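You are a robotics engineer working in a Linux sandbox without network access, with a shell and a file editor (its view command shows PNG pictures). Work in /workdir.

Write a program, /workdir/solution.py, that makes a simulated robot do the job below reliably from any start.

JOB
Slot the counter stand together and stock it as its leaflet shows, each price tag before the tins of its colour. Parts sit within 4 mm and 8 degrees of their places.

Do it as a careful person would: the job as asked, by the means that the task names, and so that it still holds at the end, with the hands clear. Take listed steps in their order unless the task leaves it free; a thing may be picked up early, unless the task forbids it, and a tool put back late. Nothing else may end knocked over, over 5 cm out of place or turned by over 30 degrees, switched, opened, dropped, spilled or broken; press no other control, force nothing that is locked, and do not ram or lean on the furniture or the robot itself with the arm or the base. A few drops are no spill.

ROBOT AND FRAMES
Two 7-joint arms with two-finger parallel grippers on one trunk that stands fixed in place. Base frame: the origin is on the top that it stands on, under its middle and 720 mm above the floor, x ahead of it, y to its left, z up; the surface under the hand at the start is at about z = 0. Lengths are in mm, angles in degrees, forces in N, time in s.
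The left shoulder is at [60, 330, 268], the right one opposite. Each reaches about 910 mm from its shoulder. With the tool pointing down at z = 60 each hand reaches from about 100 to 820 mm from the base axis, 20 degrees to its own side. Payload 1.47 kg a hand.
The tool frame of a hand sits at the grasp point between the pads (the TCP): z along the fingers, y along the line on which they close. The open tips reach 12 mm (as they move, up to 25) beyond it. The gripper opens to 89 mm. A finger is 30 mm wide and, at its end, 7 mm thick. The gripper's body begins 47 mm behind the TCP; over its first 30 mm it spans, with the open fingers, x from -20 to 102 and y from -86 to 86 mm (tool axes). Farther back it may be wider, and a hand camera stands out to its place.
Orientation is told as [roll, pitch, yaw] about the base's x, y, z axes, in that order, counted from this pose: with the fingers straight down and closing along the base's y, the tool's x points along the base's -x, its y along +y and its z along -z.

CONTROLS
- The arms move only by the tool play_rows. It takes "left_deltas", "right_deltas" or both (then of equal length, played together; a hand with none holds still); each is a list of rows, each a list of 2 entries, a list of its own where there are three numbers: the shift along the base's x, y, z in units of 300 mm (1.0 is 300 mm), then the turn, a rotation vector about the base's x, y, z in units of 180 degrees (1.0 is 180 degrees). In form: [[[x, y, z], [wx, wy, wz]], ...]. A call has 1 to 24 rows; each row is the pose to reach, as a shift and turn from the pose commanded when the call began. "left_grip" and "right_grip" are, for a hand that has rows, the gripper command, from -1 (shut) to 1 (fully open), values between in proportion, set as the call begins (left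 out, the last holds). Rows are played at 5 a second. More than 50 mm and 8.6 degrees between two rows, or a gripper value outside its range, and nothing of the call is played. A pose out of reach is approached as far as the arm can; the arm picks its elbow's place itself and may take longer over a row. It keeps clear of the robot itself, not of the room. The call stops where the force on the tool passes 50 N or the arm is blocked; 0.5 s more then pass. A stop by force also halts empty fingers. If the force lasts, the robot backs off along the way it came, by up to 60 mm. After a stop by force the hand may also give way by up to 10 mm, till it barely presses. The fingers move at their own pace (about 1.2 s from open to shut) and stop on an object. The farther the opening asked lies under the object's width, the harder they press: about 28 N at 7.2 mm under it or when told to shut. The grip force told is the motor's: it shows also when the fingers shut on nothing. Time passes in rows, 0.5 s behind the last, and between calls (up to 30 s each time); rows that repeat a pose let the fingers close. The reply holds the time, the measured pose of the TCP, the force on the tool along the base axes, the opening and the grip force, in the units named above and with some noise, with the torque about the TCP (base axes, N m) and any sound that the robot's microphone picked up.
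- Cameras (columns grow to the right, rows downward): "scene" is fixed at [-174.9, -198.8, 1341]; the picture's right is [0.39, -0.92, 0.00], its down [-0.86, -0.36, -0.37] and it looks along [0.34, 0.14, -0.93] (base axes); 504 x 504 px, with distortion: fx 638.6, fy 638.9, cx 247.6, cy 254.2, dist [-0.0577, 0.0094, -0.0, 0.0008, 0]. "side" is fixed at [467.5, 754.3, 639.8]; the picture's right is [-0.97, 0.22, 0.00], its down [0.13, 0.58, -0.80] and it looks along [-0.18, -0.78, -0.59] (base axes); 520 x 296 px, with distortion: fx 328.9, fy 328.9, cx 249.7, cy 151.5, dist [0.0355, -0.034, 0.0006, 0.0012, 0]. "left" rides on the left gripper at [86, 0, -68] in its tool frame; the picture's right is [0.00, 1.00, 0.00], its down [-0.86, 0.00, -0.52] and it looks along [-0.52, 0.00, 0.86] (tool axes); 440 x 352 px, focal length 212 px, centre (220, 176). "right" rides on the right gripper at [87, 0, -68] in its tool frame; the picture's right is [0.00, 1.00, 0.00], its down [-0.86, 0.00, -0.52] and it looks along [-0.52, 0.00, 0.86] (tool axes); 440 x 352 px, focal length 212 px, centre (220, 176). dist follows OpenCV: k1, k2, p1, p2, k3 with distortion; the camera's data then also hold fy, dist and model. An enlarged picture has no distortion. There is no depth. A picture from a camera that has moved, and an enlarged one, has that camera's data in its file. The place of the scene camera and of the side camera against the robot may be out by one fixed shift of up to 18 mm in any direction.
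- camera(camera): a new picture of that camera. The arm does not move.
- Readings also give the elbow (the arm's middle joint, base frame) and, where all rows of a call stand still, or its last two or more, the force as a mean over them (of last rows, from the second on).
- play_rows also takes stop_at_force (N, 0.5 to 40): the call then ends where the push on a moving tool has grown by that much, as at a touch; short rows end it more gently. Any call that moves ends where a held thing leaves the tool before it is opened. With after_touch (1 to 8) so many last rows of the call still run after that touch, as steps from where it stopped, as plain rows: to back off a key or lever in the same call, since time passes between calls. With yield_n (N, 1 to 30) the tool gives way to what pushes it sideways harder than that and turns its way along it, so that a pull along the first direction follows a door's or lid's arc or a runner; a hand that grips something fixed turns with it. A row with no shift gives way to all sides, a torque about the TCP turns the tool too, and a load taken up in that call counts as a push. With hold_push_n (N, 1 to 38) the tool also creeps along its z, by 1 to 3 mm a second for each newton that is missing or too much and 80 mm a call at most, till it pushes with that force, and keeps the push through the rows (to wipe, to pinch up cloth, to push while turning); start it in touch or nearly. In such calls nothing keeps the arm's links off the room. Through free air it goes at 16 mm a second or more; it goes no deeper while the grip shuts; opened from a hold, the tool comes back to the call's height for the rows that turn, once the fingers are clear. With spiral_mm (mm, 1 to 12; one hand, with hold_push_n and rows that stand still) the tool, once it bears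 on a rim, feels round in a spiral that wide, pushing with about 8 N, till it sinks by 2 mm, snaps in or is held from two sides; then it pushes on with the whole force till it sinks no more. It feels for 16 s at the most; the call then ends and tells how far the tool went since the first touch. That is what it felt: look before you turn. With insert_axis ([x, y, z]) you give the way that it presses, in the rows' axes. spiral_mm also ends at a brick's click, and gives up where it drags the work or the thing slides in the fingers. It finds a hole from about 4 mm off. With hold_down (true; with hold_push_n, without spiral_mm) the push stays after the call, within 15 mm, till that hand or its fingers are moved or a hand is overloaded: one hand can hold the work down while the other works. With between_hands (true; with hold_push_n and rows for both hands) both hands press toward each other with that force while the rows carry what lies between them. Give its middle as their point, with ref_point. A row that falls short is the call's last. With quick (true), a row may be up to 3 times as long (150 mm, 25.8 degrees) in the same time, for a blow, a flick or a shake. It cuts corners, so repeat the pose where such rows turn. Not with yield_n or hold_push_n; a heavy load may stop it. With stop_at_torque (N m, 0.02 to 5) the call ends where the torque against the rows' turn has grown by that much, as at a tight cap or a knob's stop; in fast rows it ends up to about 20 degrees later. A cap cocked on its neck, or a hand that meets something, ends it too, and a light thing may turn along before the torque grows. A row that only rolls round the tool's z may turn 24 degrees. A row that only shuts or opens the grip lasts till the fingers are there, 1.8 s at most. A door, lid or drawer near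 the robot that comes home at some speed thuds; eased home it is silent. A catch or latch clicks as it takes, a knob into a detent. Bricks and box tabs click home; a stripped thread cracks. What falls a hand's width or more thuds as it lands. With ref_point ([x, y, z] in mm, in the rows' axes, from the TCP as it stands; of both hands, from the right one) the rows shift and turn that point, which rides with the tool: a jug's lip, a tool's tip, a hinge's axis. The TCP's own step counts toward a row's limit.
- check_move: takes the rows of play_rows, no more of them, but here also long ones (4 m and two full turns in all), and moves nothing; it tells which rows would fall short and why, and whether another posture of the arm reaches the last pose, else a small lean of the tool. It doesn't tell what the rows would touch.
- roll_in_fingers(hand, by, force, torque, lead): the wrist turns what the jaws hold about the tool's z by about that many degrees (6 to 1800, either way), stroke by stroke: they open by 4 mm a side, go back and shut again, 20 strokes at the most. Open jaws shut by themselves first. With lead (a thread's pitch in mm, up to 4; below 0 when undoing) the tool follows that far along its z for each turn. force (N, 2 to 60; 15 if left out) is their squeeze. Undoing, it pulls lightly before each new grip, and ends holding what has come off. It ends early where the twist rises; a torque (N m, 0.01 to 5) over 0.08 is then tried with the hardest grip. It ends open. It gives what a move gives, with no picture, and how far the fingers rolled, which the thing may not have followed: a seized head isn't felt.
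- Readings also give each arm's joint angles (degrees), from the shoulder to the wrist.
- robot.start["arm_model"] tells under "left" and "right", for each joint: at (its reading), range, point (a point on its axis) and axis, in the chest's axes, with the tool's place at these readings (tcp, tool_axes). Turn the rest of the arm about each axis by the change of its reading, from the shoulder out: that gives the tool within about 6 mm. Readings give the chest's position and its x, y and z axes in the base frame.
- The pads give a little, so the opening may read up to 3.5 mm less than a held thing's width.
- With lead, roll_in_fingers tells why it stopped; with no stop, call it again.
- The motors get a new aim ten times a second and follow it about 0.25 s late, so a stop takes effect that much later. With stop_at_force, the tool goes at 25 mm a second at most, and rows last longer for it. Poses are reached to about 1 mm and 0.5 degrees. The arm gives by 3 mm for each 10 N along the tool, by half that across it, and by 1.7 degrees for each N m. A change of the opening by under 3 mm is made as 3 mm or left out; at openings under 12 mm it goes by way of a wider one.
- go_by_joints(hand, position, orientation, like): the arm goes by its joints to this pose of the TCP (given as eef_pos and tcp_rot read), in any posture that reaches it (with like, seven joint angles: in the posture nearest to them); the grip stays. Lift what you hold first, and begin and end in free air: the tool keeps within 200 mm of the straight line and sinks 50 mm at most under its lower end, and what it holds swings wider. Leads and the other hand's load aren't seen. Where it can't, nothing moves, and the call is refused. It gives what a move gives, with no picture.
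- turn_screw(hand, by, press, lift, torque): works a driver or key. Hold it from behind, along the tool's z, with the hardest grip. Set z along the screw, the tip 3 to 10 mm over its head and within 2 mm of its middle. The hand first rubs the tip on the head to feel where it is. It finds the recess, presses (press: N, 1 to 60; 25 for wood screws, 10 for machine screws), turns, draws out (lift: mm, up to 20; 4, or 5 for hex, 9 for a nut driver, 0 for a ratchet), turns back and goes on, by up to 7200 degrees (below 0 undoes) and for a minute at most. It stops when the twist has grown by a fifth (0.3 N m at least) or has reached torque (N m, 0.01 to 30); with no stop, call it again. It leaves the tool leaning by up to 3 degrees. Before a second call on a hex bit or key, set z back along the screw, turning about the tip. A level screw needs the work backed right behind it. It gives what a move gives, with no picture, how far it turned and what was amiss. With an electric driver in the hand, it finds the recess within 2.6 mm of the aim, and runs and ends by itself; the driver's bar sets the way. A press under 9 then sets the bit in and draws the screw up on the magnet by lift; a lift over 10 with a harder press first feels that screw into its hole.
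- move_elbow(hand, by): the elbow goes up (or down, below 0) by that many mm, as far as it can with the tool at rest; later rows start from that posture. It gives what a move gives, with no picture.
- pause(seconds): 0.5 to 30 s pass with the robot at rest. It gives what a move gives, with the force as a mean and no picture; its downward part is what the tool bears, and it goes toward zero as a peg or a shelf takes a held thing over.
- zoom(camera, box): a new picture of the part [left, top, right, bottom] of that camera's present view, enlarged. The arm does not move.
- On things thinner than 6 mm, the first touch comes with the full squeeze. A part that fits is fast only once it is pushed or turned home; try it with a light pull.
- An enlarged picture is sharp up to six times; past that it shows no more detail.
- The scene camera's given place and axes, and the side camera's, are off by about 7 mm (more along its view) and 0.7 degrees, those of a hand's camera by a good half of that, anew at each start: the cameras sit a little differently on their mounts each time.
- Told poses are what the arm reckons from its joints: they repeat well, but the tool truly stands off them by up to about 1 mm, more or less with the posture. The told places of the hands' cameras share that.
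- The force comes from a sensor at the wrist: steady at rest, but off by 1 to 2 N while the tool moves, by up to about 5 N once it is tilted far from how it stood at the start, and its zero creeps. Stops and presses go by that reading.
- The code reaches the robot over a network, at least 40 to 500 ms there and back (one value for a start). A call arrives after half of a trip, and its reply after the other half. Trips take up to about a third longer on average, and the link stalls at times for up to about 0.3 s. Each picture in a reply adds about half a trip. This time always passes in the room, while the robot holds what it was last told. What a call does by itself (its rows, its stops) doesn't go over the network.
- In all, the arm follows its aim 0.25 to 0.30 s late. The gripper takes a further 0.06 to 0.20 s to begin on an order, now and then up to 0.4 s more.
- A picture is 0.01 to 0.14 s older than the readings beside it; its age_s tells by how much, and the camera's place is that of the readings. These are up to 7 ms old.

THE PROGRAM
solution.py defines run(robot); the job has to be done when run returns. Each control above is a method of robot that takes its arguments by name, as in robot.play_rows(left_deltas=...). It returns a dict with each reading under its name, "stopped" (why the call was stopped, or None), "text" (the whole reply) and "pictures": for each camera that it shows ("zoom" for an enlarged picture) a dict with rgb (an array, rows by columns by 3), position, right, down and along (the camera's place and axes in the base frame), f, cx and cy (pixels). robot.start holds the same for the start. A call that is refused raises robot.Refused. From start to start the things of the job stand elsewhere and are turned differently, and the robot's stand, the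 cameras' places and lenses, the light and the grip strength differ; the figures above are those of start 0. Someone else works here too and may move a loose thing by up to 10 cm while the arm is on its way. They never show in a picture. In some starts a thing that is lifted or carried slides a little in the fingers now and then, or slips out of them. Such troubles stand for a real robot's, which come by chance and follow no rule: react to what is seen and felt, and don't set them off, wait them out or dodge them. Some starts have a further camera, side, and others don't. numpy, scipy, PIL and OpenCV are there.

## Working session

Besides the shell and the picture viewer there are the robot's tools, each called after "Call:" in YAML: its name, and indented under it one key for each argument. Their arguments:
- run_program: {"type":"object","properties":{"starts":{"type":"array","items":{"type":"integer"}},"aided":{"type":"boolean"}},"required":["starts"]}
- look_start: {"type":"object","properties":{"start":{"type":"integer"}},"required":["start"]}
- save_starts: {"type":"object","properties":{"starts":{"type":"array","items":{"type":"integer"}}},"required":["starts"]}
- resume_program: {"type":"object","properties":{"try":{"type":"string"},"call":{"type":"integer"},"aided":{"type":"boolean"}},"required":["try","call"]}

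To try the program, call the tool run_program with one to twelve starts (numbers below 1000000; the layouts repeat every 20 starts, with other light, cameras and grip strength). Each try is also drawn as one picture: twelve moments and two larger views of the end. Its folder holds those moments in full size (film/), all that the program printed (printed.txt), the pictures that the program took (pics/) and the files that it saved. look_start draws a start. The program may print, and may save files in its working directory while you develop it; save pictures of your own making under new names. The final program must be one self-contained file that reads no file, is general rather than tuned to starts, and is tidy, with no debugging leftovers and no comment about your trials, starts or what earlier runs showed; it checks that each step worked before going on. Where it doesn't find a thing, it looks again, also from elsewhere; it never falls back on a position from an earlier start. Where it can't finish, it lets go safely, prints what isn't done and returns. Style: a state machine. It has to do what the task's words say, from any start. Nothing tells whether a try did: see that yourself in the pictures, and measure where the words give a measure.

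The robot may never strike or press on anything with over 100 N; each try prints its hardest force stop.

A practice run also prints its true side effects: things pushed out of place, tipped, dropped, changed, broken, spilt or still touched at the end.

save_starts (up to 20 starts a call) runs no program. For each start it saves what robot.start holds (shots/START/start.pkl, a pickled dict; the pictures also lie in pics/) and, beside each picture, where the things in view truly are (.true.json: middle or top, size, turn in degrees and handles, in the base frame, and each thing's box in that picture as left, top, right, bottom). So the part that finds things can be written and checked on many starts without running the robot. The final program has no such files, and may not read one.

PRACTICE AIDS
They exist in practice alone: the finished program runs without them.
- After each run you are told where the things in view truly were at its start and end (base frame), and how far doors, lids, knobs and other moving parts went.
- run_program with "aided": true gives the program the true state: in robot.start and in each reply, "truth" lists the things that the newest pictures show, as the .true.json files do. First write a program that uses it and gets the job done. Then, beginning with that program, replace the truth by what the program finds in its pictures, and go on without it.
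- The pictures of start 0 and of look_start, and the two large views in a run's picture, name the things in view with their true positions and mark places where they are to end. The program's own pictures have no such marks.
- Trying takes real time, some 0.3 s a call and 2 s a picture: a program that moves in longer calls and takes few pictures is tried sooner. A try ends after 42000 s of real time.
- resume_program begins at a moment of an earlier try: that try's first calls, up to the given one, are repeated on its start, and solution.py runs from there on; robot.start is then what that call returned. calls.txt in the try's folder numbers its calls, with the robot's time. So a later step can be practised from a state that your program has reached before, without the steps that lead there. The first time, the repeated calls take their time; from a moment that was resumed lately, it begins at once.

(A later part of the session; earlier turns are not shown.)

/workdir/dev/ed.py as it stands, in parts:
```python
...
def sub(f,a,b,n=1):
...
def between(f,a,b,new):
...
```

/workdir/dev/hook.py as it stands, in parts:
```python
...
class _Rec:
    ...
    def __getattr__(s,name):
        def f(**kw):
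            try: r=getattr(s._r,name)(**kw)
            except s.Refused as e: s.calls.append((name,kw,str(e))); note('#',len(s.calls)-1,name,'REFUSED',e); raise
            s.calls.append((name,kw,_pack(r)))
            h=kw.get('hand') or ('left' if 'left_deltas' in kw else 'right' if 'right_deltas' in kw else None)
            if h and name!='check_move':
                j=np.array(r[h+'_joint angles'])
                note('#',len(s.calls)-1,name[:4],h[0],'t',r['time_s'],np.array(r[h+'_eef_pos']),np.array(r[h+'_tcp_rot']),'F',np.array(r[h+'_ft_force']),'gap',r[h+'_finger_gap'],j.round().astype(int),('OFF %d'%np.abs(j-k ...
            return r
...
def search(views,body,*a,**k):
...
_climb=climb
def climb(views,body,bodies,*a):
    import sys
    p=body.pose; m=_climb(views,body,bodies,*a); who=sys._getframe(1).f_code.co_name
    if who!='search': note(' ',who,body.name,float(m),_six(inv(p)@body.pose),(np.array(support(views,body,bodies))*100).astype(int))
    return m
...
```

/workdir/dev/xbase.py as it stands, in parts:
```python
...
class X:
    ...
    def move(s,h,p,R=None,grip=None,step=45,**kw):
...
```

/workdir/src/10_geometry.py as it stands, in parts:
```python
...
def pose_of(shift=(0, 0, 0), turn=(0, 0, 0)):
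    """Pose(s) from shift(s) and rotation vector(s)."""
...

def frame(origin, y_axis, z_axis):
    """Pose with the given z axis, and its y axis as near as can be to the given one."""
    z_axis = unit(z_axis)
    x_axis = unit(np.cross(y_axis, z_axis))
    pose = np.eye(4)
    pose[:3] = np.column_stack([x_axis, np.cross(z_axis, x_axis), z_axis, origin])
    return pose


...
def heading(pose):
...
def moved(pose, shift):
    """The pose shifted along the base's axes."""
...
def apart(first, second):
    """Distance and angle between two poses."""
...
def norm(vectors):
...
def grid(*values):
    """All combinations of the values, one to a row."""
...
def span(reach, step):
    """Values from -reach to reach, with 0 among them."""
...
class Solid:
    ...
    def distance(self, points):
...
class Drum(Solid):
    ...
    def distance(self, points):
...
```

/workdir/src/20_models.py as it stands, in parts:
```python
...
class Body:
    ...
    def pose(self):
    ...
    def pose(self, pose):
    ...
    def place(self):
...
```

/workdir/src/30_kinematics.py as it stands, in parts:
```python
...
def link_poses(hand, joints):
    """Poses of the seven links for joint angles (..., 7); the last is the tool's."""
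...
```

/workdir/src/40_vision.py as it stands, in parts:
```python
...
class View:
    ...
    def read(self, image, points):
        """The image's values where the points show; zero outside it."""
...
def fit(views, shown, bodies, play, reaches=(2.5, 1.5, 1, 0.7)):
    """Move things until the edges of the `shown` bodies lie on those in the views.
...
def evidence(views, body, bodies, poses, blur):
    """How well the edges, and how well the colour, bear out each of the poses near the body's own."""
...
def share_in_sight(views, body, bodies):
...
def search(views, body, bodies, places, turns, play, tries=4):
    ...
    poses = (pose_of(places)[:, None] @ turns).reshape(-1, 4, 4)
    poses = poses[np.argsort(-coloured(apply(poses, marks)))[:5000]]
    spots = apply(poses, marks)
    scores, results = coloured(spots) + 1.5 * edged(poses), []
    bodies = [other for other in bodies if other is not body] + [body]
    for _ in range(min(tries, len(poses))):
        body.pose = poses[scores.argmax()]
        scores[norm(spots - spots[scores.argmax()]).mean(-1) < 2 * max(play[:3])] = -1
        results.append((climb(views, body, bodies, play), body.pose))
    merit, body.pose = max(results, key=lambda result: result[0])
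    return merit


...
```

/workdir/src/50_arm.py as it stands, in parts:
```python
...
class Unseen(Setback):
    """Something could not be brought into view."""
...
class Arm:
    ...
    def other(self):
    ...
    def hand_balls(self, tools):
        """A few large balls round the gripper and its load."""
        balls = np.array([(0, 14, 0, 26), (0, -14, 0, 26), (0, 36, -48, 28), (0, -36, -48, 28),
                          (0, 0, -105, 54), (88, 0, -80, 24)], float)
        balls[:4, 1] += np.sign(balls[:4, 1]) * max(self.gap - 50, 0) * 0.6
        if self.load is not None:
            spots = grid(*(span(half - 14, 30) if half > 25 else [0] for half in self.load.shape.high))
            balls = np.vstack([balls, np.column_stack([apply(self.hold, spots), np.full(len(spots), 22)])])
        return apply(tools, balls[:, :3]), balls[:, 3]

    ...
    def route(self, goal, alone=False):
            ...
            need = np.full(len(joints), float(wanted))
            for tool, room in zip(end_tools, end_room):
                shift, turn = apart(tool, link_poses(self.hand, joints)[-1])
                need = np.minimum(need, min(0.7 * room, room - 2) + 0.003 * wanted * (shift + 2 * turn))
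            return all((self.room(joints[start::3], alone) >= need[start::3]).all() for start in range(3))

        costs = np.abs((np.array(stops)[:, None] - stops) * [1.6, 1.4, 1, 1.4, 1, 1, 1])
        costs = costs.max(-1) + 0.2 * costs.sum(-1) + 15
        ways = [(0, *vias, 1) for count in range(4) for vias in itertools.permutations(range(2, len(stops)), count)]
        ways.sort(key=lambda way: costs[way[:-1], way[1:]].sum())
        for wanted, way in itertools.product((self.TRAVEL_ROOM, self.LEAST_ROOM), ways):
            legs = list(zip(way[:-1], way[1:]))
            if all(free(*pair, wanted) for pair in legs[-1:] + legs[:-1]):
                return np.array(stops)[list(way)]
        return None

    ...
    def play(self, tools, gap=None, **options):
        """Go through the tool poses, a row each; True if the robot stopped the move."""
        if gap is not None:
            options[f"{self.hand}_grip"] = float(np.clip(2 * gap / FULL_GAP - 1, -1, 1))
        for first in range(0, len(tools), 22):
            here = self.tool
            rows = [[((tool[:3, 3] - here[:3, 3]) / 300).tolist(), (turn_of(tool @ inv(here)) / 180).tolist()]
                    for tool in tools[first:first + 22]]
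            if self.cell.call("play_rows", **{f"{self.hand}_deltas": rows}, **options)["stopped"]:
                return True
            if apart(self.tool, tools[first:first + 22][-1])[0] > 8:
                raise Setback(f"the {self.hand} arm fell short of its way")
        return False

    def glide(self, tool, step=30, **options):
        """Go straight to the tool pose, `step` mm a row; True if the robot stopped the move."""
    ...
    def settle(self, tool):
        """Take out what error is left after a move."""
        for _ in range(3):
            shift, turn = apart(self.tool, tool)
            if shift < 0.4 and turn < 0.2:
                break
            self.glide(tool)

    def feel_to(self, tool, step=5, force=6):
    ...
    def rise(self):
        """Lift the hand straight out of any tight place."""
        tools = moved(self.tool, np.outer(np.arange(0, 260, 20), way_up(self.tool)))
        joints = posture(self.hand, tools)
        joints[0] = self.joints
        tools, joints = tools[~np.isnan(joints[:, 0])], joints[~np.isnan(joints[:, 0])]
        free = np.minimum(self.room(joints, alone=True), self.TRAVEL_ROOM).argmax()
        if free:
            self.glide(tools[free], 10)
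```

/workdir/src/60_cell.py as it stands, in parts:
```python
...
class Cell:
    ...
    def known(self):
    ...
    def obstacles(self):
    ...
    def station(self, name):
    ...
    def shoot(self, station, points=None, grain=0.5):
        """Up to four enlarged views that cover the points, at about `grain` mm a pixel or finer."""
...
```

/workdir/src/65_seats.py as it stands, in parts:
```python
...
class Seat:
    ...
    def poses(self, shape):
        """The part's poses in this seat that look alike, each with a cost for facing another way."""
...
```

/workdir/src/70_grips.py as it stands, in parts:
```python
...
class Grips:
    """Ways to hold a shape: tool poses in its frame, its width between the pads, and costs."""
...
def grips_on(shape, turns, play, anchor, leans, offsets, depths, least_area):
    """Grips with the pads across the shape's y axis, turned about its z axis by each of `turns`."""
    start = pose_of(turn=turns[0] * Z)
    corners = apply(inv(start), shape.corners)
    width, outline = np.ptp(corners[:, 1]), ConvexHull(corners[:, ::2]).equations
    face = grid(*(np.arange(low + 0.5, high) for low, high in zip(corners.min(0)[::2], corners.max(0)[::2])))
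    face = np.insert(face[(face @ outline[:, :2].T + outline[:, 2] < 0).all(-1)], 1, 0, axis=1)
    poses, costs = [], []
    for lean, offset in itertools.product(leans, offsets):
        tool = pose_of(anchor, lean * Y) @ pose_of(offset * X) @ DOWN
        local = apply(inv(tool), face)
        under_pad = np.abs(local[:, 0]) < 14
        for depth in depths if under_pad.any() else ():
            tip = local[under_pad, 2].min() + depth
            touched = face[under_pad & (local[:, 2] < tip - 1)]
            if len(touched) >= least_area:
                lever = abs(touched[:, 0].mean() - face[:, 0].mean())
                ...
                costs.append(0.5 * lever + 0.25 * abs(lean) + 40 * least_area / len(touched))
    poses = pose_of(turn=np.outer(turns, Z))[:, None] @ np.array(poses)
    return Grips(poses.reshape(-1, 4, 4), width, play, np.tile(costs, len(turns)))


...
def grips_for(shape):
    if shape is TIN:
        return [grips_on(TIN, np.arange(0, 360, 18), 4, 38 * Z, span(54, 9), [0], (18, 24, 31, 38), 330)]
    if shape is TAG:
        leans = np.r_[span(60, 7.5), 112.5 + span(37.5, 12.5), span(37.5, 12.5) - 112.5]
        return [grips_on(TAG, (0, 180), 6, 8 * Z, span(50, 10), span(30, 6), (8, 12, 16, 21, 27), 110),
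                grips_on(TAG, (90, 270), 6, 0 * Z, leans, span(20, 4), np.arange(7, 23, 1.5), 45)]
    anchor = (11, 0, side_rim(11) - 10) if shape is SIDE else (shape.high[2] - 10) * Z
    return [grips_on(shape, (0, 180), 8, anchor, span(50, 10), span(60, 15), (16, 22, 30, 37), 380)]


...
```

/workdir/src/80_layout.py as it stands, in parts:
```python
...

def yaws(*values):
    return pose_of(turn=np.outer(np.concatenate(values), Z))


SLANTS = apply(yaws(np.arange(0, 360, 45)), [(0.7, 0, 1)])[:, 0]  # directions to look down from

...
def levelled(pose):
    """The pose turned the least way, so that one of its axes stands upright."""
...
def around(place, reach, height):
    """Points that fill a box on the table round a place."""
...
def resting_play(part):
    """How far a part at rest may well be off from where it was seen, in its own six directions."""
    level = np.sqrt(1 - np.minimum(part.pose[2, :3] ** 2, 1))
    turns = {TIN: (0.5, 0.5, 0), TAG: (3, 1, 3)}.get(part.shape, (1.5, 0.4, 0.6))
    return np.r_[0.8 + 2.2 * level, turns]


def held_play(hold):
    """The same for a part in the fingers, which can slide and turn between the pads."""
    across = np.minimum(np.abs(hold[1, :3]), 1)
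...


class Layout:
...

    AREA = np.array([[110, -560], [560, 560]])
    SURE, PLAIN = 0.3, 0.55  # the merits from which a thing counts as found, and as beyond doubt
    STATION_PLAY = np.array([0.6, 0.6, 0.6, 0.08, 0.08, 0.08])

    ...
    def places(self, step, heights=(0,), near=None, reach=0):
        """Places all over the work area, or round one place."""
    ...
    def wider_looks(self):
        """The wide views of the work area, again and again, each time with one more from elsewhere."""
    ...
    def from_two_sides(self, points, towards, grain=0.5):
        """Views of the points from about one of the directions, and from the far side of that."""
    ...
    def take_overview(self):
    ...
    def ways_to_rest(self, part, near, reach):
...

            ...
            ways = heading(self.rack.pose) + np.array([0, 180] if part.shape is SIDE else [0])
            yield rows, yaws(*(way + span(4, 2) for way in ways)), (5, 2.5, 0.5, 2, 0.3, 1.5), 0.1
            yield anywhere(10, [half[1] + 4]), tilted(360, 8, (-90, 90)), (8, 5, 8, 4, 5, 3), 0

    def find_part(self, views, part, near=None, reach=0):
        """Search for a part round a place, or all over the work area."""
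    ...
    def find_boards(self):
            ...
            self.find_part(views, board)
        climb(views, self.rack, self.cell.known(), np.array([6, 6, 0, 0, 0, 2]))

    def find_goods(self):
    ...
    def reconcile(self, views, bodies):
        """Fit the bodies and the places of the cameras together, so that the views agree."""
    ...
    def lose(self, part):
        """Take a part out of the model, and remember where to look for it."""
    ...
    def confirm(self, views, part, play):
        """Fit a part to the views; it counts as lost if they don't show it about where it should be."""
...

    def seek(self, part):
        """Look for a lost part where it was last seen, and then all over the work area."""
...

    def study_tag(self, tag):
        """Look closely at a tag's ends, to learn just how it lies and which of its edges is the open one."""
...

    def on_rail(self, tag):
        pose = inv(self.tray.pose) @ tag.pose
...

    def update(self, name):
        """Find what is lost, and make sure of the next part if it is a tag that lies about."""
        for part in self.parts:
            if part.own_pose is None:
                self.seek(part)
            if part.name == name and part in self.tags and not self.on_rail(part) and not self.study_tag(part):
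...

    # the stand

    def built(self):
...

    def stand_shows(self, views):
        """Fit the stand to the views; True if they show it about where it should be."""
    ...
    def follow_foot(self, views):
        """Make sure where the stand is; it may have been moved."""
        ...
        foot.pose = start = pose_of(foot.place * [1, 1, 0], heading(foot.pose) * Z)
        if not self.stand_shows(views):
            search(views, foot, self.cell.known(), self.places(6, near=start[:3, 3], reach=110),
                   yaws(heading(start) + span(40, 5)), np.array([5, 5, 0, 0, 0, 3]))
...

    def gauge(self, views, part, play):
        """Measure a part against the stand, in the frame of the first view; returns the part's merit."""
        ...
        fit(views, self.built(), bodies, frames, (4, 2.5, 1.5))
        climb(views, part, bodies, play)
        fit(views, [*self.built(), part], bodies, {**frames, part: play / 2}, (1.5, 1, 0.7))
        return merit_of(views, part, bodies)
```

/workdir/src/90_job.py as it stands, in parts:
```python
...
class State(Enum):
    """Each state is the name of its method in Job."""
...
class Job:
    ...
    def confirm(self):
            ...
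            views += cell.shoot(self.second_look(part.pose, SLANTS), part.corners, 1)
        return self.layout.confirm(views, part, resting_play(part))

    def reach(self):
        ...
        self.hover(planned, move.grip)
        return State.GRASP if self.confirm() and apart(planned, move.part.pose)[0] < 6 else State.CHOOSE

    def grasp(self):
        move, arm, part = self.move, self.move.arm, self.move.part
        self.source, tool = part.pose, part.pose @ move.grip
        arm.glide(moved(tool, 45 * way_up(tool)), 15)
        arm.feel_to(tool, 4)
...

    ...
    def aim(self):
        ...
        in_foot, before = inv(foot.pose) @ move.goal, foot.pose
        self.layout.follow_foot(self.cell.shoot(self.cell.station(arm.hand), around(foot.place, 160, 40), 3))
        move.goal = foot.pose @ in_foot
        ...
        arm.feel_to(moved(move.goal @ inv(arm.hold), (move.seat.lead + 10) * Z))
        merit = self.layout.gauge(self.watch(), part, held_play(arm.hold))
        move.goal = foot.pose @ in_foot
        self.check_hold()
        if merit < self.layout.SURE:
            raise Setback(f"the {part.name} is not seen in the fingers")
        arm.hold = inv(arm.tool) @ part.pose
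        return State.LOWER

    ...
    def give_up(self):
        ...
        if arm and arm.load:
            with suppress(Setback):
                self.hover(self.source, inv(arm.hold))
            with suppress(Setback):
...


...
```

```bash
cd /workdir && cat > /tmp/e.py <<'E'
exec(open('/workdir/dev/ed.py').read())
# grips
sub('70_grips.py',"""    poses = pose_of(turn=np.outer(turns, Z))[:, None] @ np.array(poses)
    return Grips(poses.reshape(-1, 4, 4), width, play, np.tile(costs, len(turns)))""","""    poses = yaws(turns)[:, None, None] @ np.array(poses) @ yaws([0, 180])[:, None]
    return Grips(poses.reshape(-1, 4, 4), width, play, np.tile(costs, 2 * len(turns)))""")
sub('70_grips.py',"np.arange(0, 360, 18), 4","np.arange(0, 180, 18), 4")
sub('70_grips.py',"(0, 180), 6,","[0], 6,")
sub('70_grips.py',"(90, 270), 6,","[90], 6,")
sub('70_grips.py',"(0, 180), 8,","[0], 8,")
sub('80_layout.py','''def yaws(*values):
    return pose_of(turn=np.outer(np.concatenate(values), Z))


''','')
sub('10_geometry.py','''def frame(''','''def yaws(*values):
    return pose_of(turn=np.outer(np.concatenate(values), Z))


def frame(''')
# vision
sub('40_vision.py',"        results.append((climb(views, body, bodies, play), body.pose))\n","""        merit = climb(views, body, bodies, play)
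        taken = any(other.colour == body.colour and other.distance(body.place[None])[0] < 3 for other in bodies[:-1])
        results.append((0 if taken else merit, body.pose))
""")
sub('40_vision.py','''def climb(''','''def scan(views, body, bodies, poses, blur):
    """Put the body in the one of the poses that best suits the views."""
    body.pose = poses[evidence(views, body, bodies, poses, blur).mean(0).argmax()]


def climb(''')
# arm
sub('50_arm.py',"""        for _ in range(3):
            shift, turn = apart(self.tool, tool)
            if shift < 0.4 and turn < 0.2:
                break
            self.glide(tool)
""","""        for _ in range(2):
            if norm((self.tool - tool)[:2, 3]) > 0.8 or apart(self.tool, tool)[1] > 0.6:
                self.glide(tool)
""")
sub('50_arm.py',"tools[first:first + 22][-1])[0] > 8:","tools[first:first + 22][-1])[0] > 8 + 0.4 * options.get(\"stop_at_force\", 0):")
sub('50_arm.py',"        ways = [(0, *vias, 1)","        if self.load is not None:\n            costs += 0.3 * link_poses(self.hand, stops)[-1][:, 2, 3]\n        ways = [(0, *vias, 1)")
sub('50_arm.py',"            self.glide(tools[free], 10)","            with suppress(Setback):\n                self.glide(tools[free], 10)")
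# layout
sub('80_layout.py',"get(part.shape, (1.5, 0.4, 0.6))","get(part.shape, (1, 0.4, 0.6))")
sub('80_layout.py',"(5, 2.5, 0.5, 2, 0.3, 1.5)","(5, 2.5, 0.5, 0.3, 0.2, 1)")
sub('80_layout.py',"        climb(views, self.rack, self.cell.known(), np.array([6, 6, 0, 0, 0, 2]))\n","        climb(views, self.rack, self.cell.known(), np.array([9, 9, 0, 0, 0, 2]))\n        self.reconcile(views, [self.rack, *self.boards])\n")
between('80_layout.py','    def seek(','    def study_tag(','''    def audit(self, views):
        """Lose each loose part that the views should show but don't; True if all are there."""
        bodies, loose = self.cell.known(), self.cell.obstacles()
        missing = [part for part in self.parts
                   if part in loose and part.base is None and share_in_sight(views, part, bodies) > 0.2
                   and evidence(views, part, bodies, part.pose[None], 2).prod() < self.ABSENT**2]
        for part in missing:
            self.lose(part)
        return not missing

    def follow(self, views, body):
        """Search round its place for a thing that holds parts, in case it has been moved."""
        bodies = self.cell.known()
        merit, start = climb(views, body, bodies, np.array([3, 3, 0, 0, 0, 1])), body.pose
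        if search(views, body, bodies, self.places(6, near=body.place, reach=115),
                  yaws(heading(start) + span(40, 5)), np.array([5, 5, 0, 0, 0, 3])) < max(merit + 0.08, 0.25):
            body.pose = start

    def seek(self, part):
        """Look for a lost part where it was last seen, and then all over the work area."""
        holder = self.rack if part in self.boards else self.tray
        near = self.last_seen.get(part, holder.pose)[:3, 3]
        views = self.from_two_sides(around(near, 150, 70), [(-0.3, 0.4, 1), (-0.3, -0.4, 1)])
        self.audit(views)
        for body in (self.foot, self.rack, self.tray):
            if share_in_sight(views, body, self.cell.known()) > 0.4:
                self.follow(views, body)
        for lost in sorted(self.last_seen, key=self.parts.index):
            if lost.own_pose is None and norm(self.last_seen[lost][:2, 3] - near[:2]) < 200:
                self.find_part(views, lost, near, 220)
        if part.own_pose is None:
            self.take_overview()
            if not any(self.find_part(views, part) for views in self.wider_looks()):
                raise Unseen(f"the {part.name} is not to be seen")

''')
sub('80_layout.py',"SURE, PLAIN = 0.3, 0.55  # the merits from which a thing counts as found, and as beyond doubt","ABSENT, SURE, PLAIN = 0.13, 0.3, 0.55  # the merits of a thing that is gone, found, and beyond doubt")
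between('80_layout.py','            search(views, foot, self.cell.known(), self.places(6, near=start','            if not self.stand_shows(views):\n                foot.pose = start','            self.follow(views, foot)\n')
between('80_layout.py','        for part in self.parts:\n            if part.own_pose is None:\n                self.seek','    # the stand\n','''        for part in 2 * self.parts:
            if part.own_pose is None:
                self.seek(part)
        for tag in self.tags:
            if tag.name == name and not self.on_rail(tag) and not self.study_tag(tag):
                raise Unseen(f"the {name} is not where it was")

''')
sub('80_layout.py',"    def gauge(self, views, part, play):","    def gauge(self, views, part, play, poses=()):")
sub('80_layout.py',"        climb(views, part, bodies, play)\n        fit(views, [*self.built(), part]","""        results = [(climb(views, part, bodies, play), part.pose)]
        if len(poses):
            scan(views, part, bodies, poses, 1.5)
            results.append((climb(views, part, bodies, play / 2) - 0.01, part.pose))
        part.pose = max(results, key=lambda result: result[0])[1]
        fit(views, [*self.built(), part]""")
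sub('80_layout.py','''def held_play(''','''def slid(tool, hold, reach):
    """Poses to which a part may have slid and turned between the pads."""
    steps = reach * grid(span(1, 0.1), [0], span(0.6, 0.15), [0], span(1, 0.125), [0])
    return tool @ pose_of(steps[:, :3] + 12 * Z, steps[:, 3:]) @ pose_of(-12 * Z) @ hold


def held_play(''')
sub('80_layout.py','''    def on_rail(self, tag):''','''    def squared(self, part):
        """The part's pose without the slight tilt that its measurement may have."""
        level = levelled(part.pose)
        return level if apart(level, part.pose)[1] < 4.5 else part.pose

    def on_rail(self, tag):''')
# job
sub('90_job.py',"        return self.layout.confirm(views, part, resting_play(part))","        return self.layout.confirm(views, part, resting_play(part))")
sub('90_job.py',"        return State.GRASP if self.confirm() and apart(planned, move.part.pose)[0] < 6 else State.CHOOSE","""        if not self.layout.audit(self.cell.shoot(self.cell.station(move.arm.hand))):
            return State.CHOOSE
        return State.GRASP if self.confirm() and apart(planned, move.part.pose)[0] < 6 else State.CHOOSE""")
sub('90_job.py',"        self.source, tool = part.pose, part.pose @ move.grip\n","        self.source = self.layout.squared(part)\n        tool = self.source @ move.grip\n")
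sub('90_job.py',"held_play(arm.hold))","held_play(arm.hold),\n                                  slid(arm.tool, arm.hold, 16 * (1 + self.misses)))")
sub('90_job.py',"""        if merit < self.layout.SURE:
""","""        if merit < self.layout.SURE:
            self.misses += 1
""")
sub('90_job.py',"        self.layout.follow_foot(self.cell.shoot(self.cell.station(arm.hand), around(foot.place, 160, 40), 3))","        self.layout.follow_foot(self.cell.shoot(self.cell.station(arm.hand)))")
sub('/workdir/dev/hook.py',"r['stopped'] or ''","(r['stopped'] or '')[:60]")
E
python3 /tmp/e.py; dev/build.sh dev/hook.py; cat > dev/lg.sh <<'E'
#!/bin/bash
# lg.sh dir [from state] [to state] [width]: notes without the plain moves
awk "/^== ${2:-0} /,/^== ${3:-99999} /" $1/log.txt | grep -v '^# [0-9]* \(go_b\|play\).*\] *\(OFF [0-9]*\)\? *$' | grep -v '^== [0-9]* \(grasp\|carry\|lower\|release\|check\|recover\|reach\|aim\|slide\)' | sed 's/stopped in row.*the for.*/STOP/; s/\[ */[/g; s/ *\]/]/g; s/\. / /g; s/\.\]/]/g; s/ board//g; s/strawberry/str/g; s/vanilla/van/g; s/pandan/pan/g; s/ cpu.*//; s/-0 /0 /g' | tr -s ' ' | cut -c1-${4:-130}
E
cat > dev/full.sh <<'E'
#!/bin/bash
awk "/^== ${2:-0} /,/^== ${3:-99999} /" $1/log.txt | sed 's/stopped in row.*the for.*/STOP/; s/\[ */[/g; s/ *\]/]/g; s/\. / /g; s/\.\]/]/g; s/ board//g; s/strawberry/str/g; s/vanilla/van/g; s/pandan/pan/g; s/ cpu.*//; s/-0 /0 /g' | tr -s ' ' | cut -c1-${4:-140}
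E
chmod +x dev/*.sh
```

```text
2220 solution.py
```

Call:
run_program:
  starts: [0,23]

```text
start 0: the program ran to its end; ended at 1172 s after 631 calls; force stops 0; side effects: none; picture: runs/014_start0/film.png
truly, at the start (base frame, mm): stand foot middle [317.0, -1.0, 27.0], turned -88.0 degrees; sloping side board middle [318.0, 286.0, 65.0], turned -89.0 degrees; sloping side board middle [362.0, 287.0, 65.0], turned -89.0 degrees; low front board middle [230.0, 285.0, 28.0], turned -89.0 degrees; middle board middle [274.0, 286.0, 32.0], turned -89.0 degrees; header board middle [406.0, 288.0, 86.0], turned -89.0 degrees; strawberry price tag middle [216.0, -348.0, 26.0], turned -91.0 degrees; strawberry wafer tin middle [284.0, -273.0, 52.0], turned -91.0 degrees; strawberry wafer tin middle [358.0, -350.0, 52.0], turned -91.0 degrees; pandan price tag middle [218.0, -196.0, 26.0], turned -91.0 degrees; pandan wafer tin middle [283.0, -349.0, 52.0], turned -91.0 degrees; pandan wafer tin middle [360.0, -198.0, 52.0], turned -91.0 degrees; vanilla price tag middle [217.0, -272.0, 26.0], turned -91.0 degrees; vanilla wafer tin middle [285.0, -197.0, 52.0], turned -91.0 degrees; vanilla wafer tin middle [359.0, -274.0, 52.0], turned -91.0 degrees; strawberry wafer multipack middle [501.0, -406.0, 257.0], turned 87.0 degrees
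truly, at the end (base frame, mm): stand foot middle [317.0, -1.0, 27.0], turned -88.0 degrees; sloping side board middle [313.0, 103.0, 69.0], turned 2.0 degrees; sloping side board middle [321.0, -106.0, 69.0], turned 2.0 degrees; low front board middle [251.0, -4.0, 48.0], turned -88.0 degrees; middle board middle [317.0, -1.0, 74.0], turned -88.0 degrees; header board middle [383.0, 1.0, 138.0], turned -88.0 degrees; strawberry price tag middle [248.0, 59.0, 60.0], turned -88.0 degrees; strawberry wafer tin middle [347.0, 61.0, 93.0], turned -88.0 degrees; strawberry wafer tin middle [281.0, 60.0, 60.0], turned -106.0 degrees; pandan price tag middle [251.0, -4.0, 60.0], turned -88.0 degrees; pandan wafer tin middle [348.0, 0.0, 93.0], turned -87.0 degrees; pandan wafer tin middle [284.0, -3.0, 60.0], turned -88.0 degrees; vanilla price tag middle [254.0, -67.0, 60.0], turned -88.0 degrees; vanilla wafer tin middle [352.0, -62.0, 93.0], turned -88.0 degrees; vanilla wafer tin middle [286.0, -65.0, 60.0], turned -89.0 degrees; left full carton flap middle [234.0, -705.0, 402.0], turned to 243.0 degrees (shut 0.0, open 190.0)
truly, parts that move: left full carton flap turns from 0 (shut) to 190 (open) degrees: 243 at the start, 243 to 243 on the way, 243 at the end; cardboard liner flap turns from 0 (shut) to 93 (open) degrees: 93 at the start, 93 to 93 on the way, 93 at the end
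Setback: the side board did not go home.
Setback: the side board did not go home.
Setback: the side board did not go home.
Setback: the pandan tin did not go home.
The stand is built and stocked.

start 23: the program ran to its end; ended at 559 s after 266 calls; force stops 0; side effects: none; picture: runs/014_start23/film.png
truly, at the start (base frame, mm): stand foot middle [295.0, -32.0, 27.0], turned 13.0 degrees; sloping side board middle [315.0, 240.0, 65.0], turned -90.0 degrees; sloping side board middle [359.0, 240.0, 65.0], turned -90.0 degrees; low front board middle [227.0, 240.0, 28.0], turned -90.0 degrees; middle board middle [271.0, 240.0, 32.0], turned -90.0 degrees; header board middle [403.0, 240.0, 86.0], turned -90.0 degrees; strawberry price tag middle [220.0, -406.0, 26.0], turned -90.0 degrees; strawberry wafer tin middle [287.0, -330.0, 52.0], turned -90.0 degrees; strawberry wafer tin middle [362.0, -406.0, 52.0], turned -90.0 degrees; pandan price tag middle [220.0, -254.0, 26.0], turned -90.0 degrees; pandan wafer tin middle [287.0, -406.0, 52.0], turned -90.0 degrees; pandan wafer tin middle [362.0, -254.0, 52.0], turned -90.0 degrees; vanilla price tag middle [295.0, -188.0, 5.0], turned -178.0 degrees; vanilla wafer tin middle [287.0, -254.0, 52.0], turned -90.0 degrees; vanilla wafer tin middle [362.0, -330.0, 52.0], turned -90.0 degrees; counter stand leaflet middle [583.0, 174.0, 133.0], turned -89.0 degrees
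truly, at the end (base frame, mm): stand foot middle [295.0, -32.0, 27.0], turned 13.0 degrees; sloping side board middle [194.0, -55.0, 69.0], turned 103.0 degrees; sloping side board middle [399.0, -8.0, 69.0], turned 103.0 degrees; low front board middle [311.0, -96.0, 48.0], turned 13.0 degrees; middle board middle [297.0, -32.0, 74.0], turned 13.0 degrees; header board middle [282.0, 33.0, 138.0], turned 13.0 degrees; strawberry price tag middle [219.0, -407.0, 26.0], turned -90.0 degrees; strawberry wafer tin middle [286.0, -330.0, 52.0], turned -90.0 degrees; strawberry wafer tin middle [361.0, -406.0, 52.0], turned -90.0 degrees; pandan price tag middle [219.0, -254.0, 26.0], turned -90.0 degrees; pandan wafer tin middle [286.0, -406.0, 52.0], turned -90.0 degrees; pandan wafer tin middle [361.0, -254.0, 52.0], turned -90.0 degrees; vanilla price tag middle [295.0, -188.0, 5.0], turned -178.0 degrees; vanilla wafer tin middle [286.0, -254.0, 52.0], turned -90.0 degrees; vanilla wafer tin middle [361.0, -330.0, 52.0], turned -90.0 degrees; strawberry wafer multipack middle [501.0, -456.0, 257.0], turned 87.0 degrees
truly, parts that move: cardboard liner flap turns from 0 (shut) to 93 (open) degrees: 93 at the start, 93 to 93 on the way, 93 at the end
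Setback: the right arm has no free way.
Setback: the right arm has no free way.
Setback: the right arm has no free way.
Setback: the right arm has no free way.
Setback: the right arm has no free way.
Setback: the right arm has no free way.
Setback: the right arm has no free way.
Setback: the right arm has no free way.
Setback: the right arm has no free way.
Setback: the right arm has no free way.
Setback: the right arm has no free way.
Setback: the right arm has no free way.
Setback: the right arm has no free way.
Setback: the right arm has no free way.
Setback: the right arm has no free way.
Setback: the right arm has no free way.
Setback: the right arm has no free way.
Setback: the right arm has no free way.
Setback: the right arm has no free way.
Setback: the right arm has no free way.
Setback: the right arm has no free way.
Setback: the right arm has no free way.
Setback: the right arm has no free way.
Setback: the right arm has no free way.
Setback: the right arm has no free way.
Setback: the right arm has no free way.
Setback: the right arm has no free way.
Setback: the right arm has no free way.
Setback: the right arm has no free way.
Setback: the right arm has no free way.
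Setback: the right arm has no free way.
Setback: the right arm has no free way.
Setback: the right arm has no free way.
Setback: the right arm has no free way.
Setback: the right arm has no free way.
Setback: the right arm has no free way.
Setback: the right arm has no free way.
Setback: the right arm has no free way.
Setback: the right arm has no free way.
Setback: the right arm has no free way.
Not done: strawberry tag, pandan tag, vanilla tag, strawberry tin, pandan tin, vanilla tin, strawberry tin, pandan tin, vanilla tin
```

```bash
cd /workdir; dev/lg.sh runs/014_start0 3 | grep -v '^search\|confirm' | cut -c1-118
```

```text
== 3 choose t 164.00 
MOVE side left cost 35 [318.3 287 64 0.1 0 -89] -> side grip [11 0 20.1 0 0 -180]
 gauge side 0.69 [-0.1 0.5 -0.9 0.1 -0.2 -0.2] [88 92 78]
 gauge side 0.69 [-0.1 0.3 -0.7 0.1 -0.1 -0.1] [88 91 79]
hold err [0.4 0.3 -0.4 0 -0.2 -0.2]
# 115 play l t 232.10 [324.5 104.3 87.7] [-0.2 -0.4 -177.5] F [-1 0.2 1.5] gap 4.90 [38 -8 2 152 1 37 42] STOP
depth -1.82
 gauge side 0.65 [-0.4 -0.4 0.1 0.2 -0.3 0.1] [87 89 91]
sits side True [-0.2 -0.2 -1.8 0.3 -0.4 -0]
== 11 choose t 240.00 
MOVE header left cost 91 [406.5 288.4 84.6 0.1 0 -89.1] -> [404.7 396.5 84.7 0.1 0 -89.1] grip [0 0 64.6 0 0 0]
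# 131 play l t 261.00 [405.4 396.6 148.7] [-0.3 -0.2 -89] F [-0.4 0 0.4] gap 4.90 [-2 -16 -9 148 -3 49 82] STOP
depth -0.59
== 18 choose t 266.60 
MOVE side left cost 58 [362.3 287.7 64 0.2 0.1 -89] -> side grip [56 0 40.1 0 0 -180]
 gauge side 0.73 [-0.2 0.3 -1.2 -0.1 0.5 -0] [92 95 73]
 gauge side 0.74 [-0.3 0.1 -1 -0.1 0.6 0.1] [93 95 72]
hold err [0.2 0.1 -0.7 -0.1 0.5 0.1]
!! SETBACK the side did not go home
 gauge side 0.74 [-0.2 -0.4 -0.4 -0.3 0 0.1] [94 96 75]
 gauge side 0.74 [-0.2 -0.4 -0.4 -0.2 -0.1 0.1] [94 97 75]
hold err [0.3 -0.3 -0.8 -0.4 0.4 0.1]
!! SETBACK the side did not go home
 gauge side 0.74 [-0.3 0 0.1 -0.1 0 -0] [94 96 75]
 gauge side 0.74 [-0.2 0 0.1 0 0.1 -0] [92 96 75]
hold err [0.2 -0.3 -0.6 -0.5 0.5 0.1]
!! SETBACK the side did not go home
 gauge side 0.74 [-0.7 -0.1 0.4 0.1 0 0.1] [94 96 75]
 gauge side 0.73 [-0.6 0 0.2 0.1 0.2 -0] [93 96 75]
hold err [0 -0.5 0.2 -0.4 0.5 0.2]
# 182 play l t 349.90 [378 -104.2 107.7] [-0.5 0 -177.9] F [-2 -0.5 1.1] gap 5.20 [52 21 2 110 -1 49 57] STOP
depth -1.08
 gauge side 0.70 [-0.3 0.5 -0.9 0.3 -0.2 -0.2] [92 94 99]
sits side True [0.3 0.1 -1.4 0.3 0.2 -0]
== 38 choose t 357.40 
MOVE header left cost 32 [402.9 397 83.5 -1.3 -0.5 -89.1] -> header grip [0 0 64.6 0 0 0]
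 gauge header 0.59 [0.5 -0.2 -0.3 0 0.2 -0] [88 83 67]
 gauge header 0.59 [0.5 -0.2 -0.4 0 0.2 -0] [88 83 67]
hold err [0.2 -0.1 -0.4 0 0.2 -0.1]
# 211 play l t 400.90 [384.1 2.8 201.1] [-0.1 -0.2 -87.7] F [-0.3 0.1 1.3] gap 4.90 [40 0 5 122 0 58 137] STOP
depth -1.45
 gauge header 0.61 [0.5 0.4 -1.4 -0.5 -0.1 0.2] [93 80 77]
sits header True [0.3 0 -2.5 -0.2 -0.1 -0]
== 46 choose t 409.90 
MOVE middle right cost 35 [274.3 286.3 30.5 0 0 -89.1] -> middle grip [0 0 25.6 0 0 0]
 gauge middle 0.66 [0.1 0.7 0.9 0.2 0.1 0.2] [94 77 73]
 gauge middle 0.65 [0 0.6 -1.5 0.2 0 0.2] [93 77 73]
hold err [0.1 0.7 1.2 0.2 0.1 0.2]
# 246 play r t 464.20 [317 -0.9 97.8] [-0.3 0 -87.8] F [-0.2 -0.1 1] gap 4.90 [51 2 1 138 0 40 -40] STOP
depth -0.44
 gauge middle 0.70 [-0.4 -0.1 -0.6 -0.2 -0.1 0.1] [97 85 103]
sits middle True [-0.2 -0.3 -0.3 -0.1 -0.1 0.1]
== 54 choose t 473.90 
MOVE front right cost 55 [230.2 285.6 26.8 -0.2 0.1 -89.1] -> front grip [0 0 28.1 0 0 0]
 gauge front 0.55 [-0.6 0.2 -1.4 -0.2 -0.1 -0] [98 56 80]
 gauge front 0.55 [-0.6 0.2 0.9 -0.1 -0.1 -0] [97 57 80]
hold err [-0.6 0.3 -1.3 -0.4 -0.3 0.1]
# 273 play r t 510.20 [250.5 -3.8 75.4] [0.3 0.2 -87.9] F [-0.2 0.6 1.6] gap 4.90 [59 -2 1 148 0 34 -32] STOP
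depth -1.42
 gauge front 0.65 [-0.7 0 1 0.3 -0.1 0] [99 69 111]
sits front True [-0.4 -0.4 -0.4 0.4 -0.2 -0.1]
== 62 choose t 524.10 
MOVE str tag right cost 65 [216.9 -347.5 24.7 -0.7 -0.1 -90.7] -> str tag grip [13.8 0 24.4 0 40 0]
 gauge str tag 0.72 [0.5 0.7 1.5 -0.1 0 0.1] [96 97 37]
 gauge str tag 0.72 [0.2 0.6 -1.3 -0.1 0 0] [96 97 37]
hold err [0.6 0.7 1.8 0 0.1 0.1]
# 304 play r t 563.40 [249 46.8 82.3] [0 40.5 -87.7] F [0.2 0.8 1.3] gap 9.40 [62 0 -1 150 107 20 -132] STOP
depth -0.81
 gauge str tag 0.82 [-0.1 0.3 -0.1 1.2 0 -0.1] [98 98 54]
sits str tag True [-0.9 -0.1 -0.6 1.2 0.2 -0.1]
== 70 choose t 567.00 
MOVE pan tag right cost 55 [218.5 -195.7 24.9 0 0.2 -90.5] -> pan tag grip [-14.6 0 21.4 0 -30 0]
 gauge pan tag 0.60 [1.3 0.6 -0.4 0.1 -0.5 -0] [95 55 57]
 gauge pan tag 0.60 [0.4 0.6 -0.9 0 -2.3 -0] [94 55 57]
hold err [1.3 0.6 -0.4 0 -0.6 0]
# 328 play r t 603.00 [250.7 11.7 79.8] [-0.5 -29.8 -87.4] F [-1.2 0.3 1.2] gap 9.40 [65 19 2 118 -13 71 -18] STOP
depth -0.65
 gauge pan tag 0.75 [0.4 -0.2 -0.2 0.7 -0.2 0.1] [96 98 61]
sits pan tag True [0 0 -0.8 0.5 -0.3 0.2]
== 78 choose t 611.80 
MOVE str tin right cost 68 [284.8 -273.2 50.4 0 -0.9 -90] -> [280 -495 47.5 0 0 -90] grip [0 0 52.4 0 0 144]
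# 350 play r t 643.00 [279.7 -495.3 97.3] [0 0 53.8] F [-0.4 0.4 0.2] gap 44.80 [-37 -26 0 166 0 40 89] STOP
depth -2.63
== 85 choose t 646.70 
MOVE van tag left cost 36 [217.6 -271.6 25 -1.4 -0.1 -90.2] -> van tag grip [-2 0 19.1 0 -10 0]
 gauge van tag 0.74 [-0.3 -0.2 -0.2 0.1 0.3 -0] [93 92 63]
 gauge van tag 0.74 [-0.1 -0.2 -0.2 0.1 -1.6 -0] [92 92 63]
hold err [-0.5 -0.2 -0.2 0.1 0.4 0]
# 383 play l t 702.50 [253.9 -64.3 77.2] [-0.4 -10.2 -87.7] F [-1.1 0.6 1.2] gap 9.40 [58 5 5 143 10 24 146] STOP
depth -1.24
 gauge van tag 0.69 [0 0.7 0.3 1.7 0 0.2] [88 91 68]
sits van tag True [0.5 0.6 -1 1.6 0.2 0.2]
== 93 choose t 711.30 
MOVE str tin right cost 58 [280.6 -493.9 44.5 0.4 0.7 -90.2] -> str tin grip [0 -1.7 48.5 0 -9 90]
 gauge str tin 0.51 [-0.2 -1.4 2 -0.2 -0.6 0] [79 63 138]
 gauge str tin 0.46 [-0.2 -0.7 1.6 0.3 -0.1 -0] [62 64 155]
hold err [-0.2 -1.4 2 -0.3 -0.7 0]
# 422 play r t 776.40 [347.7 61.7 136.7] [0.7 -9.2 1.9] F [-0.6 -0.4 0.6] gap 44.80 [55 6 1 127 -11 41 -118] STOP
depth -1.23
 gauge str tin 0.66 [-0.4 0.2 0 -0.1 0 -0] [91 83 181]
sits str tin True [0.2 -0.7 -0.9 -0.3 -0.2 -0.2]
== 101 choose t 785.00 
MOVE pan tin left cost 80 [283.7 -349 50.3 -0.1 -0.6 -90] -> pan tin grip [0 -1.7 48.5 0 9 -90]
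 gauge pan tin 0.58 [-0.4 4.9 -1.8 0.3 0.3 0.2] [86 89 71]
 gauge pan tin 0.39 [0.2 -1.4 1 -0.9 0 -0.1] [56 82 100]
hold err [-0.5 4.4 -1.3 0.1 0.3 0.2]
!! SETBACK the pan tin did not go home
 gauge pan tin 0.61 [0.3 1 -0.5 0.8 -0.2 0.2] [94 90 71]
 gauge pan tin 0.37 [1.3 0.9 -0.4 0.4 0.1 0.1] [48 64 66]
hold err [-0.3 5 -1.4 0.8 0.1 0.4]
# 464 play l t 857.00 [345.3 -0.5 140.1] [-0.2 8.3 -178.3] F [0.2 0.5 0.7] gap 44.80 [46 -2 6 136 -10 41 61] STOP
depth -3.00
 gauge pan tin 0.66 [-0.8 0.1 -0.6 -0.2 -0.4 0] [91 89 88]
sits pan tin False [-0.3 1 -3.1 -0.3 0 -0.1]
== 113 choose t 865.70 
MOVE pan tin left cost 73 [351.1 0.8 89.6 0.1 0 -87.9] -> pan tin grip [0 -0.6 41.6 0 9 -90]
 gauge pan tin 0.59 [-0.2 3.9 0.5 0.1 0.1 -0.5] [86 87 54]
 gauge pan tin 0.42 [-0.2 -0.9 1.3 -0.2 -0.1 0.2] [60 84 82]
hold err [-0.3 3.6 0.8 -0.1 0.1 -0.5]
# 487 play l t 899.90 [347.4 -0.1 131.6] [0.1 9.1 -177.3] F [0.3 0 0.6] gap 44.40 [48 -1 4 137 -12 39 63] STOP
depth -2.81
 gauge pan tin 0.66 [-0.7 0.3 0.5 -0.2 0.1 -0] [91 88 87]
sits pan tin True [-0.2 0.8 -2.9 -0.5 0.1 -0.1]
== 121 choose t 907.90 
MOVE van tin left cost 77 [285.8 -196.4 50.7 0.1 -0.3 -90] -> van tin grip [0 0 52.4 0 0 90]
 gauge van tin 0.53 [0.4 1 -1.3 -0.5 -0.3 -0.2] [83 76 162]
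 gauge van tin 0.52 [-0.9 0.7 -0.9 -0.1 0.1 0.2] [55 89 203]
hold err [0.4 0.8 -1.2 -0.7 -0.3 -0.2]
# 516 play l t 955.10 [351.9 -61.7 143.7] [0.6 -0.9 2.8] F [-0.8 0.3 0.4] gap 44.80 [55 9 -1 120 -1 50 -123] STOP
depth -1.68
 gauge van tin 0.63 [-0.5 -1 0.7 0.2 -0.1 -0] [93 76 181]
sits van tin True [-0.5 -0.4 -1.2 0.6 -0.2 0.3]
== 129 choose t 963.40 
MOVE str tin right cost 58 [359.2 -350.1 50 0 -0.8 -90] -> str tin grip [0.5 -1.6 48.5 0 -9 108]
 gauge str tin 0.66 [0.2 -1 0.5 -0.3 -1.1 0.1] [95 84 121]
 gauge str tin 0.65 [0.2 -1 0.4 -0.4 -0.8 0] [94 83 121]
hold err [0.2 -1 0.5 -0.4 -1.2 0.1]
# 548 play r t 1013.80 [280.9 59.7 105.5] [0.9 -9.7 2.1] F [-0.1 -0.4 0.9] gap 44.80 [65 4 -2 137 -14 35 -108] STOP
depth 0.01
 gauge str tin 0.69 [0.2 -0.6 0.1 -0.3 -0.1 0] [95 91 165]
sits str tin True [-0.3 -0.7 0.2 -0.4 -0.3 -18]
== 137 choose t 1021.20 
MOVE pan tin right cost 75 [361 -197 50.4 0.1 0 -90] -> pan tin grip [0 -1.7 48.5 0 -9 90]
 gauge pan tin 0.65 [-0.5 -1 1.2 -0.5 0 -0.1] [90 90 117]
 gauge pan tin 0.65 [-0.5 -1 1.2 -0.5 -0.1 -0.1] [91 90 117]
hold err [-0.5 -1 1.2 -0.5 -0.1 -0.1]
# 572 play r t 1052.80 [283.2 -1.3 105.3] [-0.3 -9.5 2.5] F [-0.5 -0.3 1.1] gap 44.80 [57 -5 2 146 -14 34 -112] STOP
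# 573 play r t 1054.50 [283.2 -2.3 105.3] [-0.1 -9.5 2.4] F [-0.6 -0.3 1.2] gap 44.80 [56 -5 2 147 -14 34 -113] STOP
depth 0.58
 gauge pan tin 0.72 [0.5 -0.6 -0.2 -0.3 -0.2 0] [94 93 163]
sits pan tin True [0 0 0.4 -0.3 -0.2 -0.1]
== 145 choose t 1062.00 
MOVE van tin left cost 79 [360.1 -273.6 50.1 0.2 -0.3 -90] -> van tin grip [0 -1.7 48.5 0 -9 90]
 gauge van tin 0.65 [-0.2 -0.5 0.6 -0.4 -0.2 0.2] [93 85 116]
 gauge van tin 0.65 [-0.2 -0.5 0.6 -0.4 -0.1 0.1] [94 85 117]
hold err [-0.2 -0.5 0.5 -0.4 -0.2 0.2]
# 609 play l t 1115.40 [285.4 -65.5 105.6] [0.4 -9.4 2.2] F [-0.4 -0.1 0.8] gap 44.80 [62 6 1 133 -14 38 -104] STOP
# 610 play l t 1117.20 [285.3 -65 105.6] [0.2 -9.5 2.2] F [-0.8 0.1 0.7] gap 44.80 [62 6 2 134 -14 38 -103] STOP
depth 0.61
 gauge van tin 0.66 [-0.3 -0.8 0.4 0.1 0 0] [94 82 163]
sits van tin True [0.4 -0.9 0.8 0.1 -0.2 0]
== 153 choose t 1124.90 
== 154 inspect t 1124.90 
 gauge side 0.77 [0.1 -0.1 0.3 0.4 0.2 0.1] [97 99 54]
sits side True [-0.2 -0.4 -1.4 0.7 -0.1 0.1]
 gauge side 0.66 [-0.3 -0.2 -0.1 0.2 0 -0.2] [95 83 66]
sits side True [-0.1 -0.2 -1.4 0.4 0.3 -0.3]
 gauge header 0.51 [0.1 0 -0.3 0.1 -0.1 -0.1] [84 53 86]
sits header True [0.4 -0.2 -2.7 0 -0.3 -0.1]
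 gauge middle 0.67 [0.2 0.4 -0.3 0 0 -0.1] [95 72 90]
sits middle True [0.1 0.2 -0.5 0 -0.1 -0]
 gauge front 0.60 [0.4 0.2 -0.3 -0.4 0 0.2] [97 69 70]
sits front True [0.1 -0.1 -0.8 -0.1 -0.1 0.1]
 gauge str tag 0.68 [0.1 0 -0.3 -1.2 -0.1 0.2] [91 95 65]
sits str tag True [-0.8 -0.1 -0.9 0 0 0.1]
 gauge pan tag 0.74 [0 0 -0.2 -0.5 0.2 -0.2] [94 95 79]
sits pan tag True [0 0.1 -1.1 0 0.1 0.2]
 gauge van tag 0.72 [0.3 -0.4 0 -1.7 -0.1 -0.2] [97 96 48]
sits van tag True [0.9 0.1 -1 -0.1 0.1 0.1]
 gauge str tin 0.77 [0.1 0.2 -0.4 0.2 -0.1 -0] [97 88 180]
sits str tin True [0.2 -0.4 -1.3 0.1 -0.3 -0.2]
 gauge pan tin 0.67 [-0.1 -2.6 1.7 0.3 -0.2 -0] [97 74 217]
sits pan tin True [-0.3 -1.7 -1.1 0 -0.2 -0.1]
 gauge van tin 0.70 [0.1 0.5 0.2 -0.2 -0.1 0] [98 86 150]
sits van tin True [-0.4 0 -0.9 0.3 -0.3 0.3]
 gauge str tin 0.74 [0.1 -0.1 0.1 0.3 0 -0] [97 89 264]
sits str tin True [-0.2 -0.7 0.4 0.1 -0.3 -18]
 gauge pan tin 0.70 [0.1 -0.1 0.2 0.2 0 0] [94 82 264]
sits pan tin True [0 0 0.6 0.1 -0.1 -0.1]
 gauge van tin 0.73 [0.1 0.4 -0.2 0.1 0 0] [96 87 151]
sits van tin True [0.5 -0.4 0.6 0.3 -0.2 0]
```

```bash
cd /workdir && grep -n -m1 SETBACK runs/014_start23/log.txt; n=$(grep -n -m1 SETBACK runs/014_start23/log.txt | cut -d: -f1); sed -n "$((n-19)),$((n+4))p" runs/014_start23/log.txt | tr -s ' ' | cut -c1-150
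```

```text
303:!! SETBACK the right arm has no free way
== 49 check t 483.00 front board
 gauge front board 0.60 [ 0.9 -0.1 -0.7 -0.4 -0.2 0.1] [98 58 93]
sits front board True [ 1.1 0.1 -1.8 -0.2 -0.7 0.2]
== 50 choose t 483.00 
MOVE strawberry tag right cost 57 [ 219.5 -403.8 24. -0.5 -0.1 -90.5] -> strawberry tag grip [ 14.6 0. 21.4 -0. -30. 180. ]
== 51 reach t 483.00 strawberry tag
# 247 play r t 489.00 [310.2 -97.2 120. ] [ 0.2 0.3 11.7] F [ 0. -0.4 -0.5] gap 16.00 [ 43 -15 0 152 0 43 -149] 
# 248 go_b r t 495.50 [ 254. -148.2 408.2] [ 0. 0. 12.3] F [ 0. -0.5 -0.1] gap 16.00 [ 44 -38 0 120 0 98 -149] 
# 249 go_b r t 498.20 [ 283.2 -311.7 336.8] [ -15.1 0.5 -128.8] F [-0.1 -0.7 -0.2] gap 16.00 [ -3 -40 -2 132 8 100 -55] 
# 250 go_b r t 500.80 [ 220.2 -418.3 280.1] [ 0.7 -29.8 89. ] F [-0.1 -0.5 -0.3] gap 16.00 [-53 -42 0 144 17 102 37] 
# 251 go_b r t 502.30 [ 220.4 -417.7 100. ] [ 0.6 -30.1 89.4] F [ 0.1 -0.4 -0.2] gap 16.00 [-51 -27 1 166 20 67 28] 
 confirm strawberry tag 0.83 [-0.6 -0.6 -0.2 0.4 -0. 0.1] [100 96 30]
== 52 grasp t 502.30 strawberry tag
# 254 play r t 504.80 [ 218.5 -419.1 90.3] [ -0.2 -29.7 89.7] F [-0.1 -0.5 -0.1] gap 16.00 [-51 -26 0 167 21 64 26] 
# 255 play r t 507.90 [ 219.3 -417.4 45.7] [ 0. -30. 89.5] F [ 0. -0.4 0.1] gap 16.00 [-49 -15 0 168 24 53 22] 
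# 256 play r t 509.10 [ 219.5 -417.6 45.8] [ -0.1 -30. 89.6] F [ 0.9 -0.5 0. ] gap 9.50 [-49 -15 0 168 25 53 22] 
# 257 play r t 511.20 [ 218.4 -417.6 75.2] [ 0.2 -30.3 89.4] F [-0.5 -0.5 -0.7] gap 9.50 [-50 -22 0 167 22 61 25] 
# 258 play r t 512.20 [ 219.2 -418.6 100.5] [ 0. -29.9 89.5] F [ 0. -0.6 -0.4] gap 9.50 [-51 -28 0 166 20 67 28] 
== 53 carry t 512.20 strawberry tag
!! SETBACK the right arm has no free way
== 54 recover t 512.20 strawberry tag
== 55 carry t 512.20 strawberry tag
!! SETBACK the right arm has no free way
== 56 recover t 512.20 strawberry tag
```

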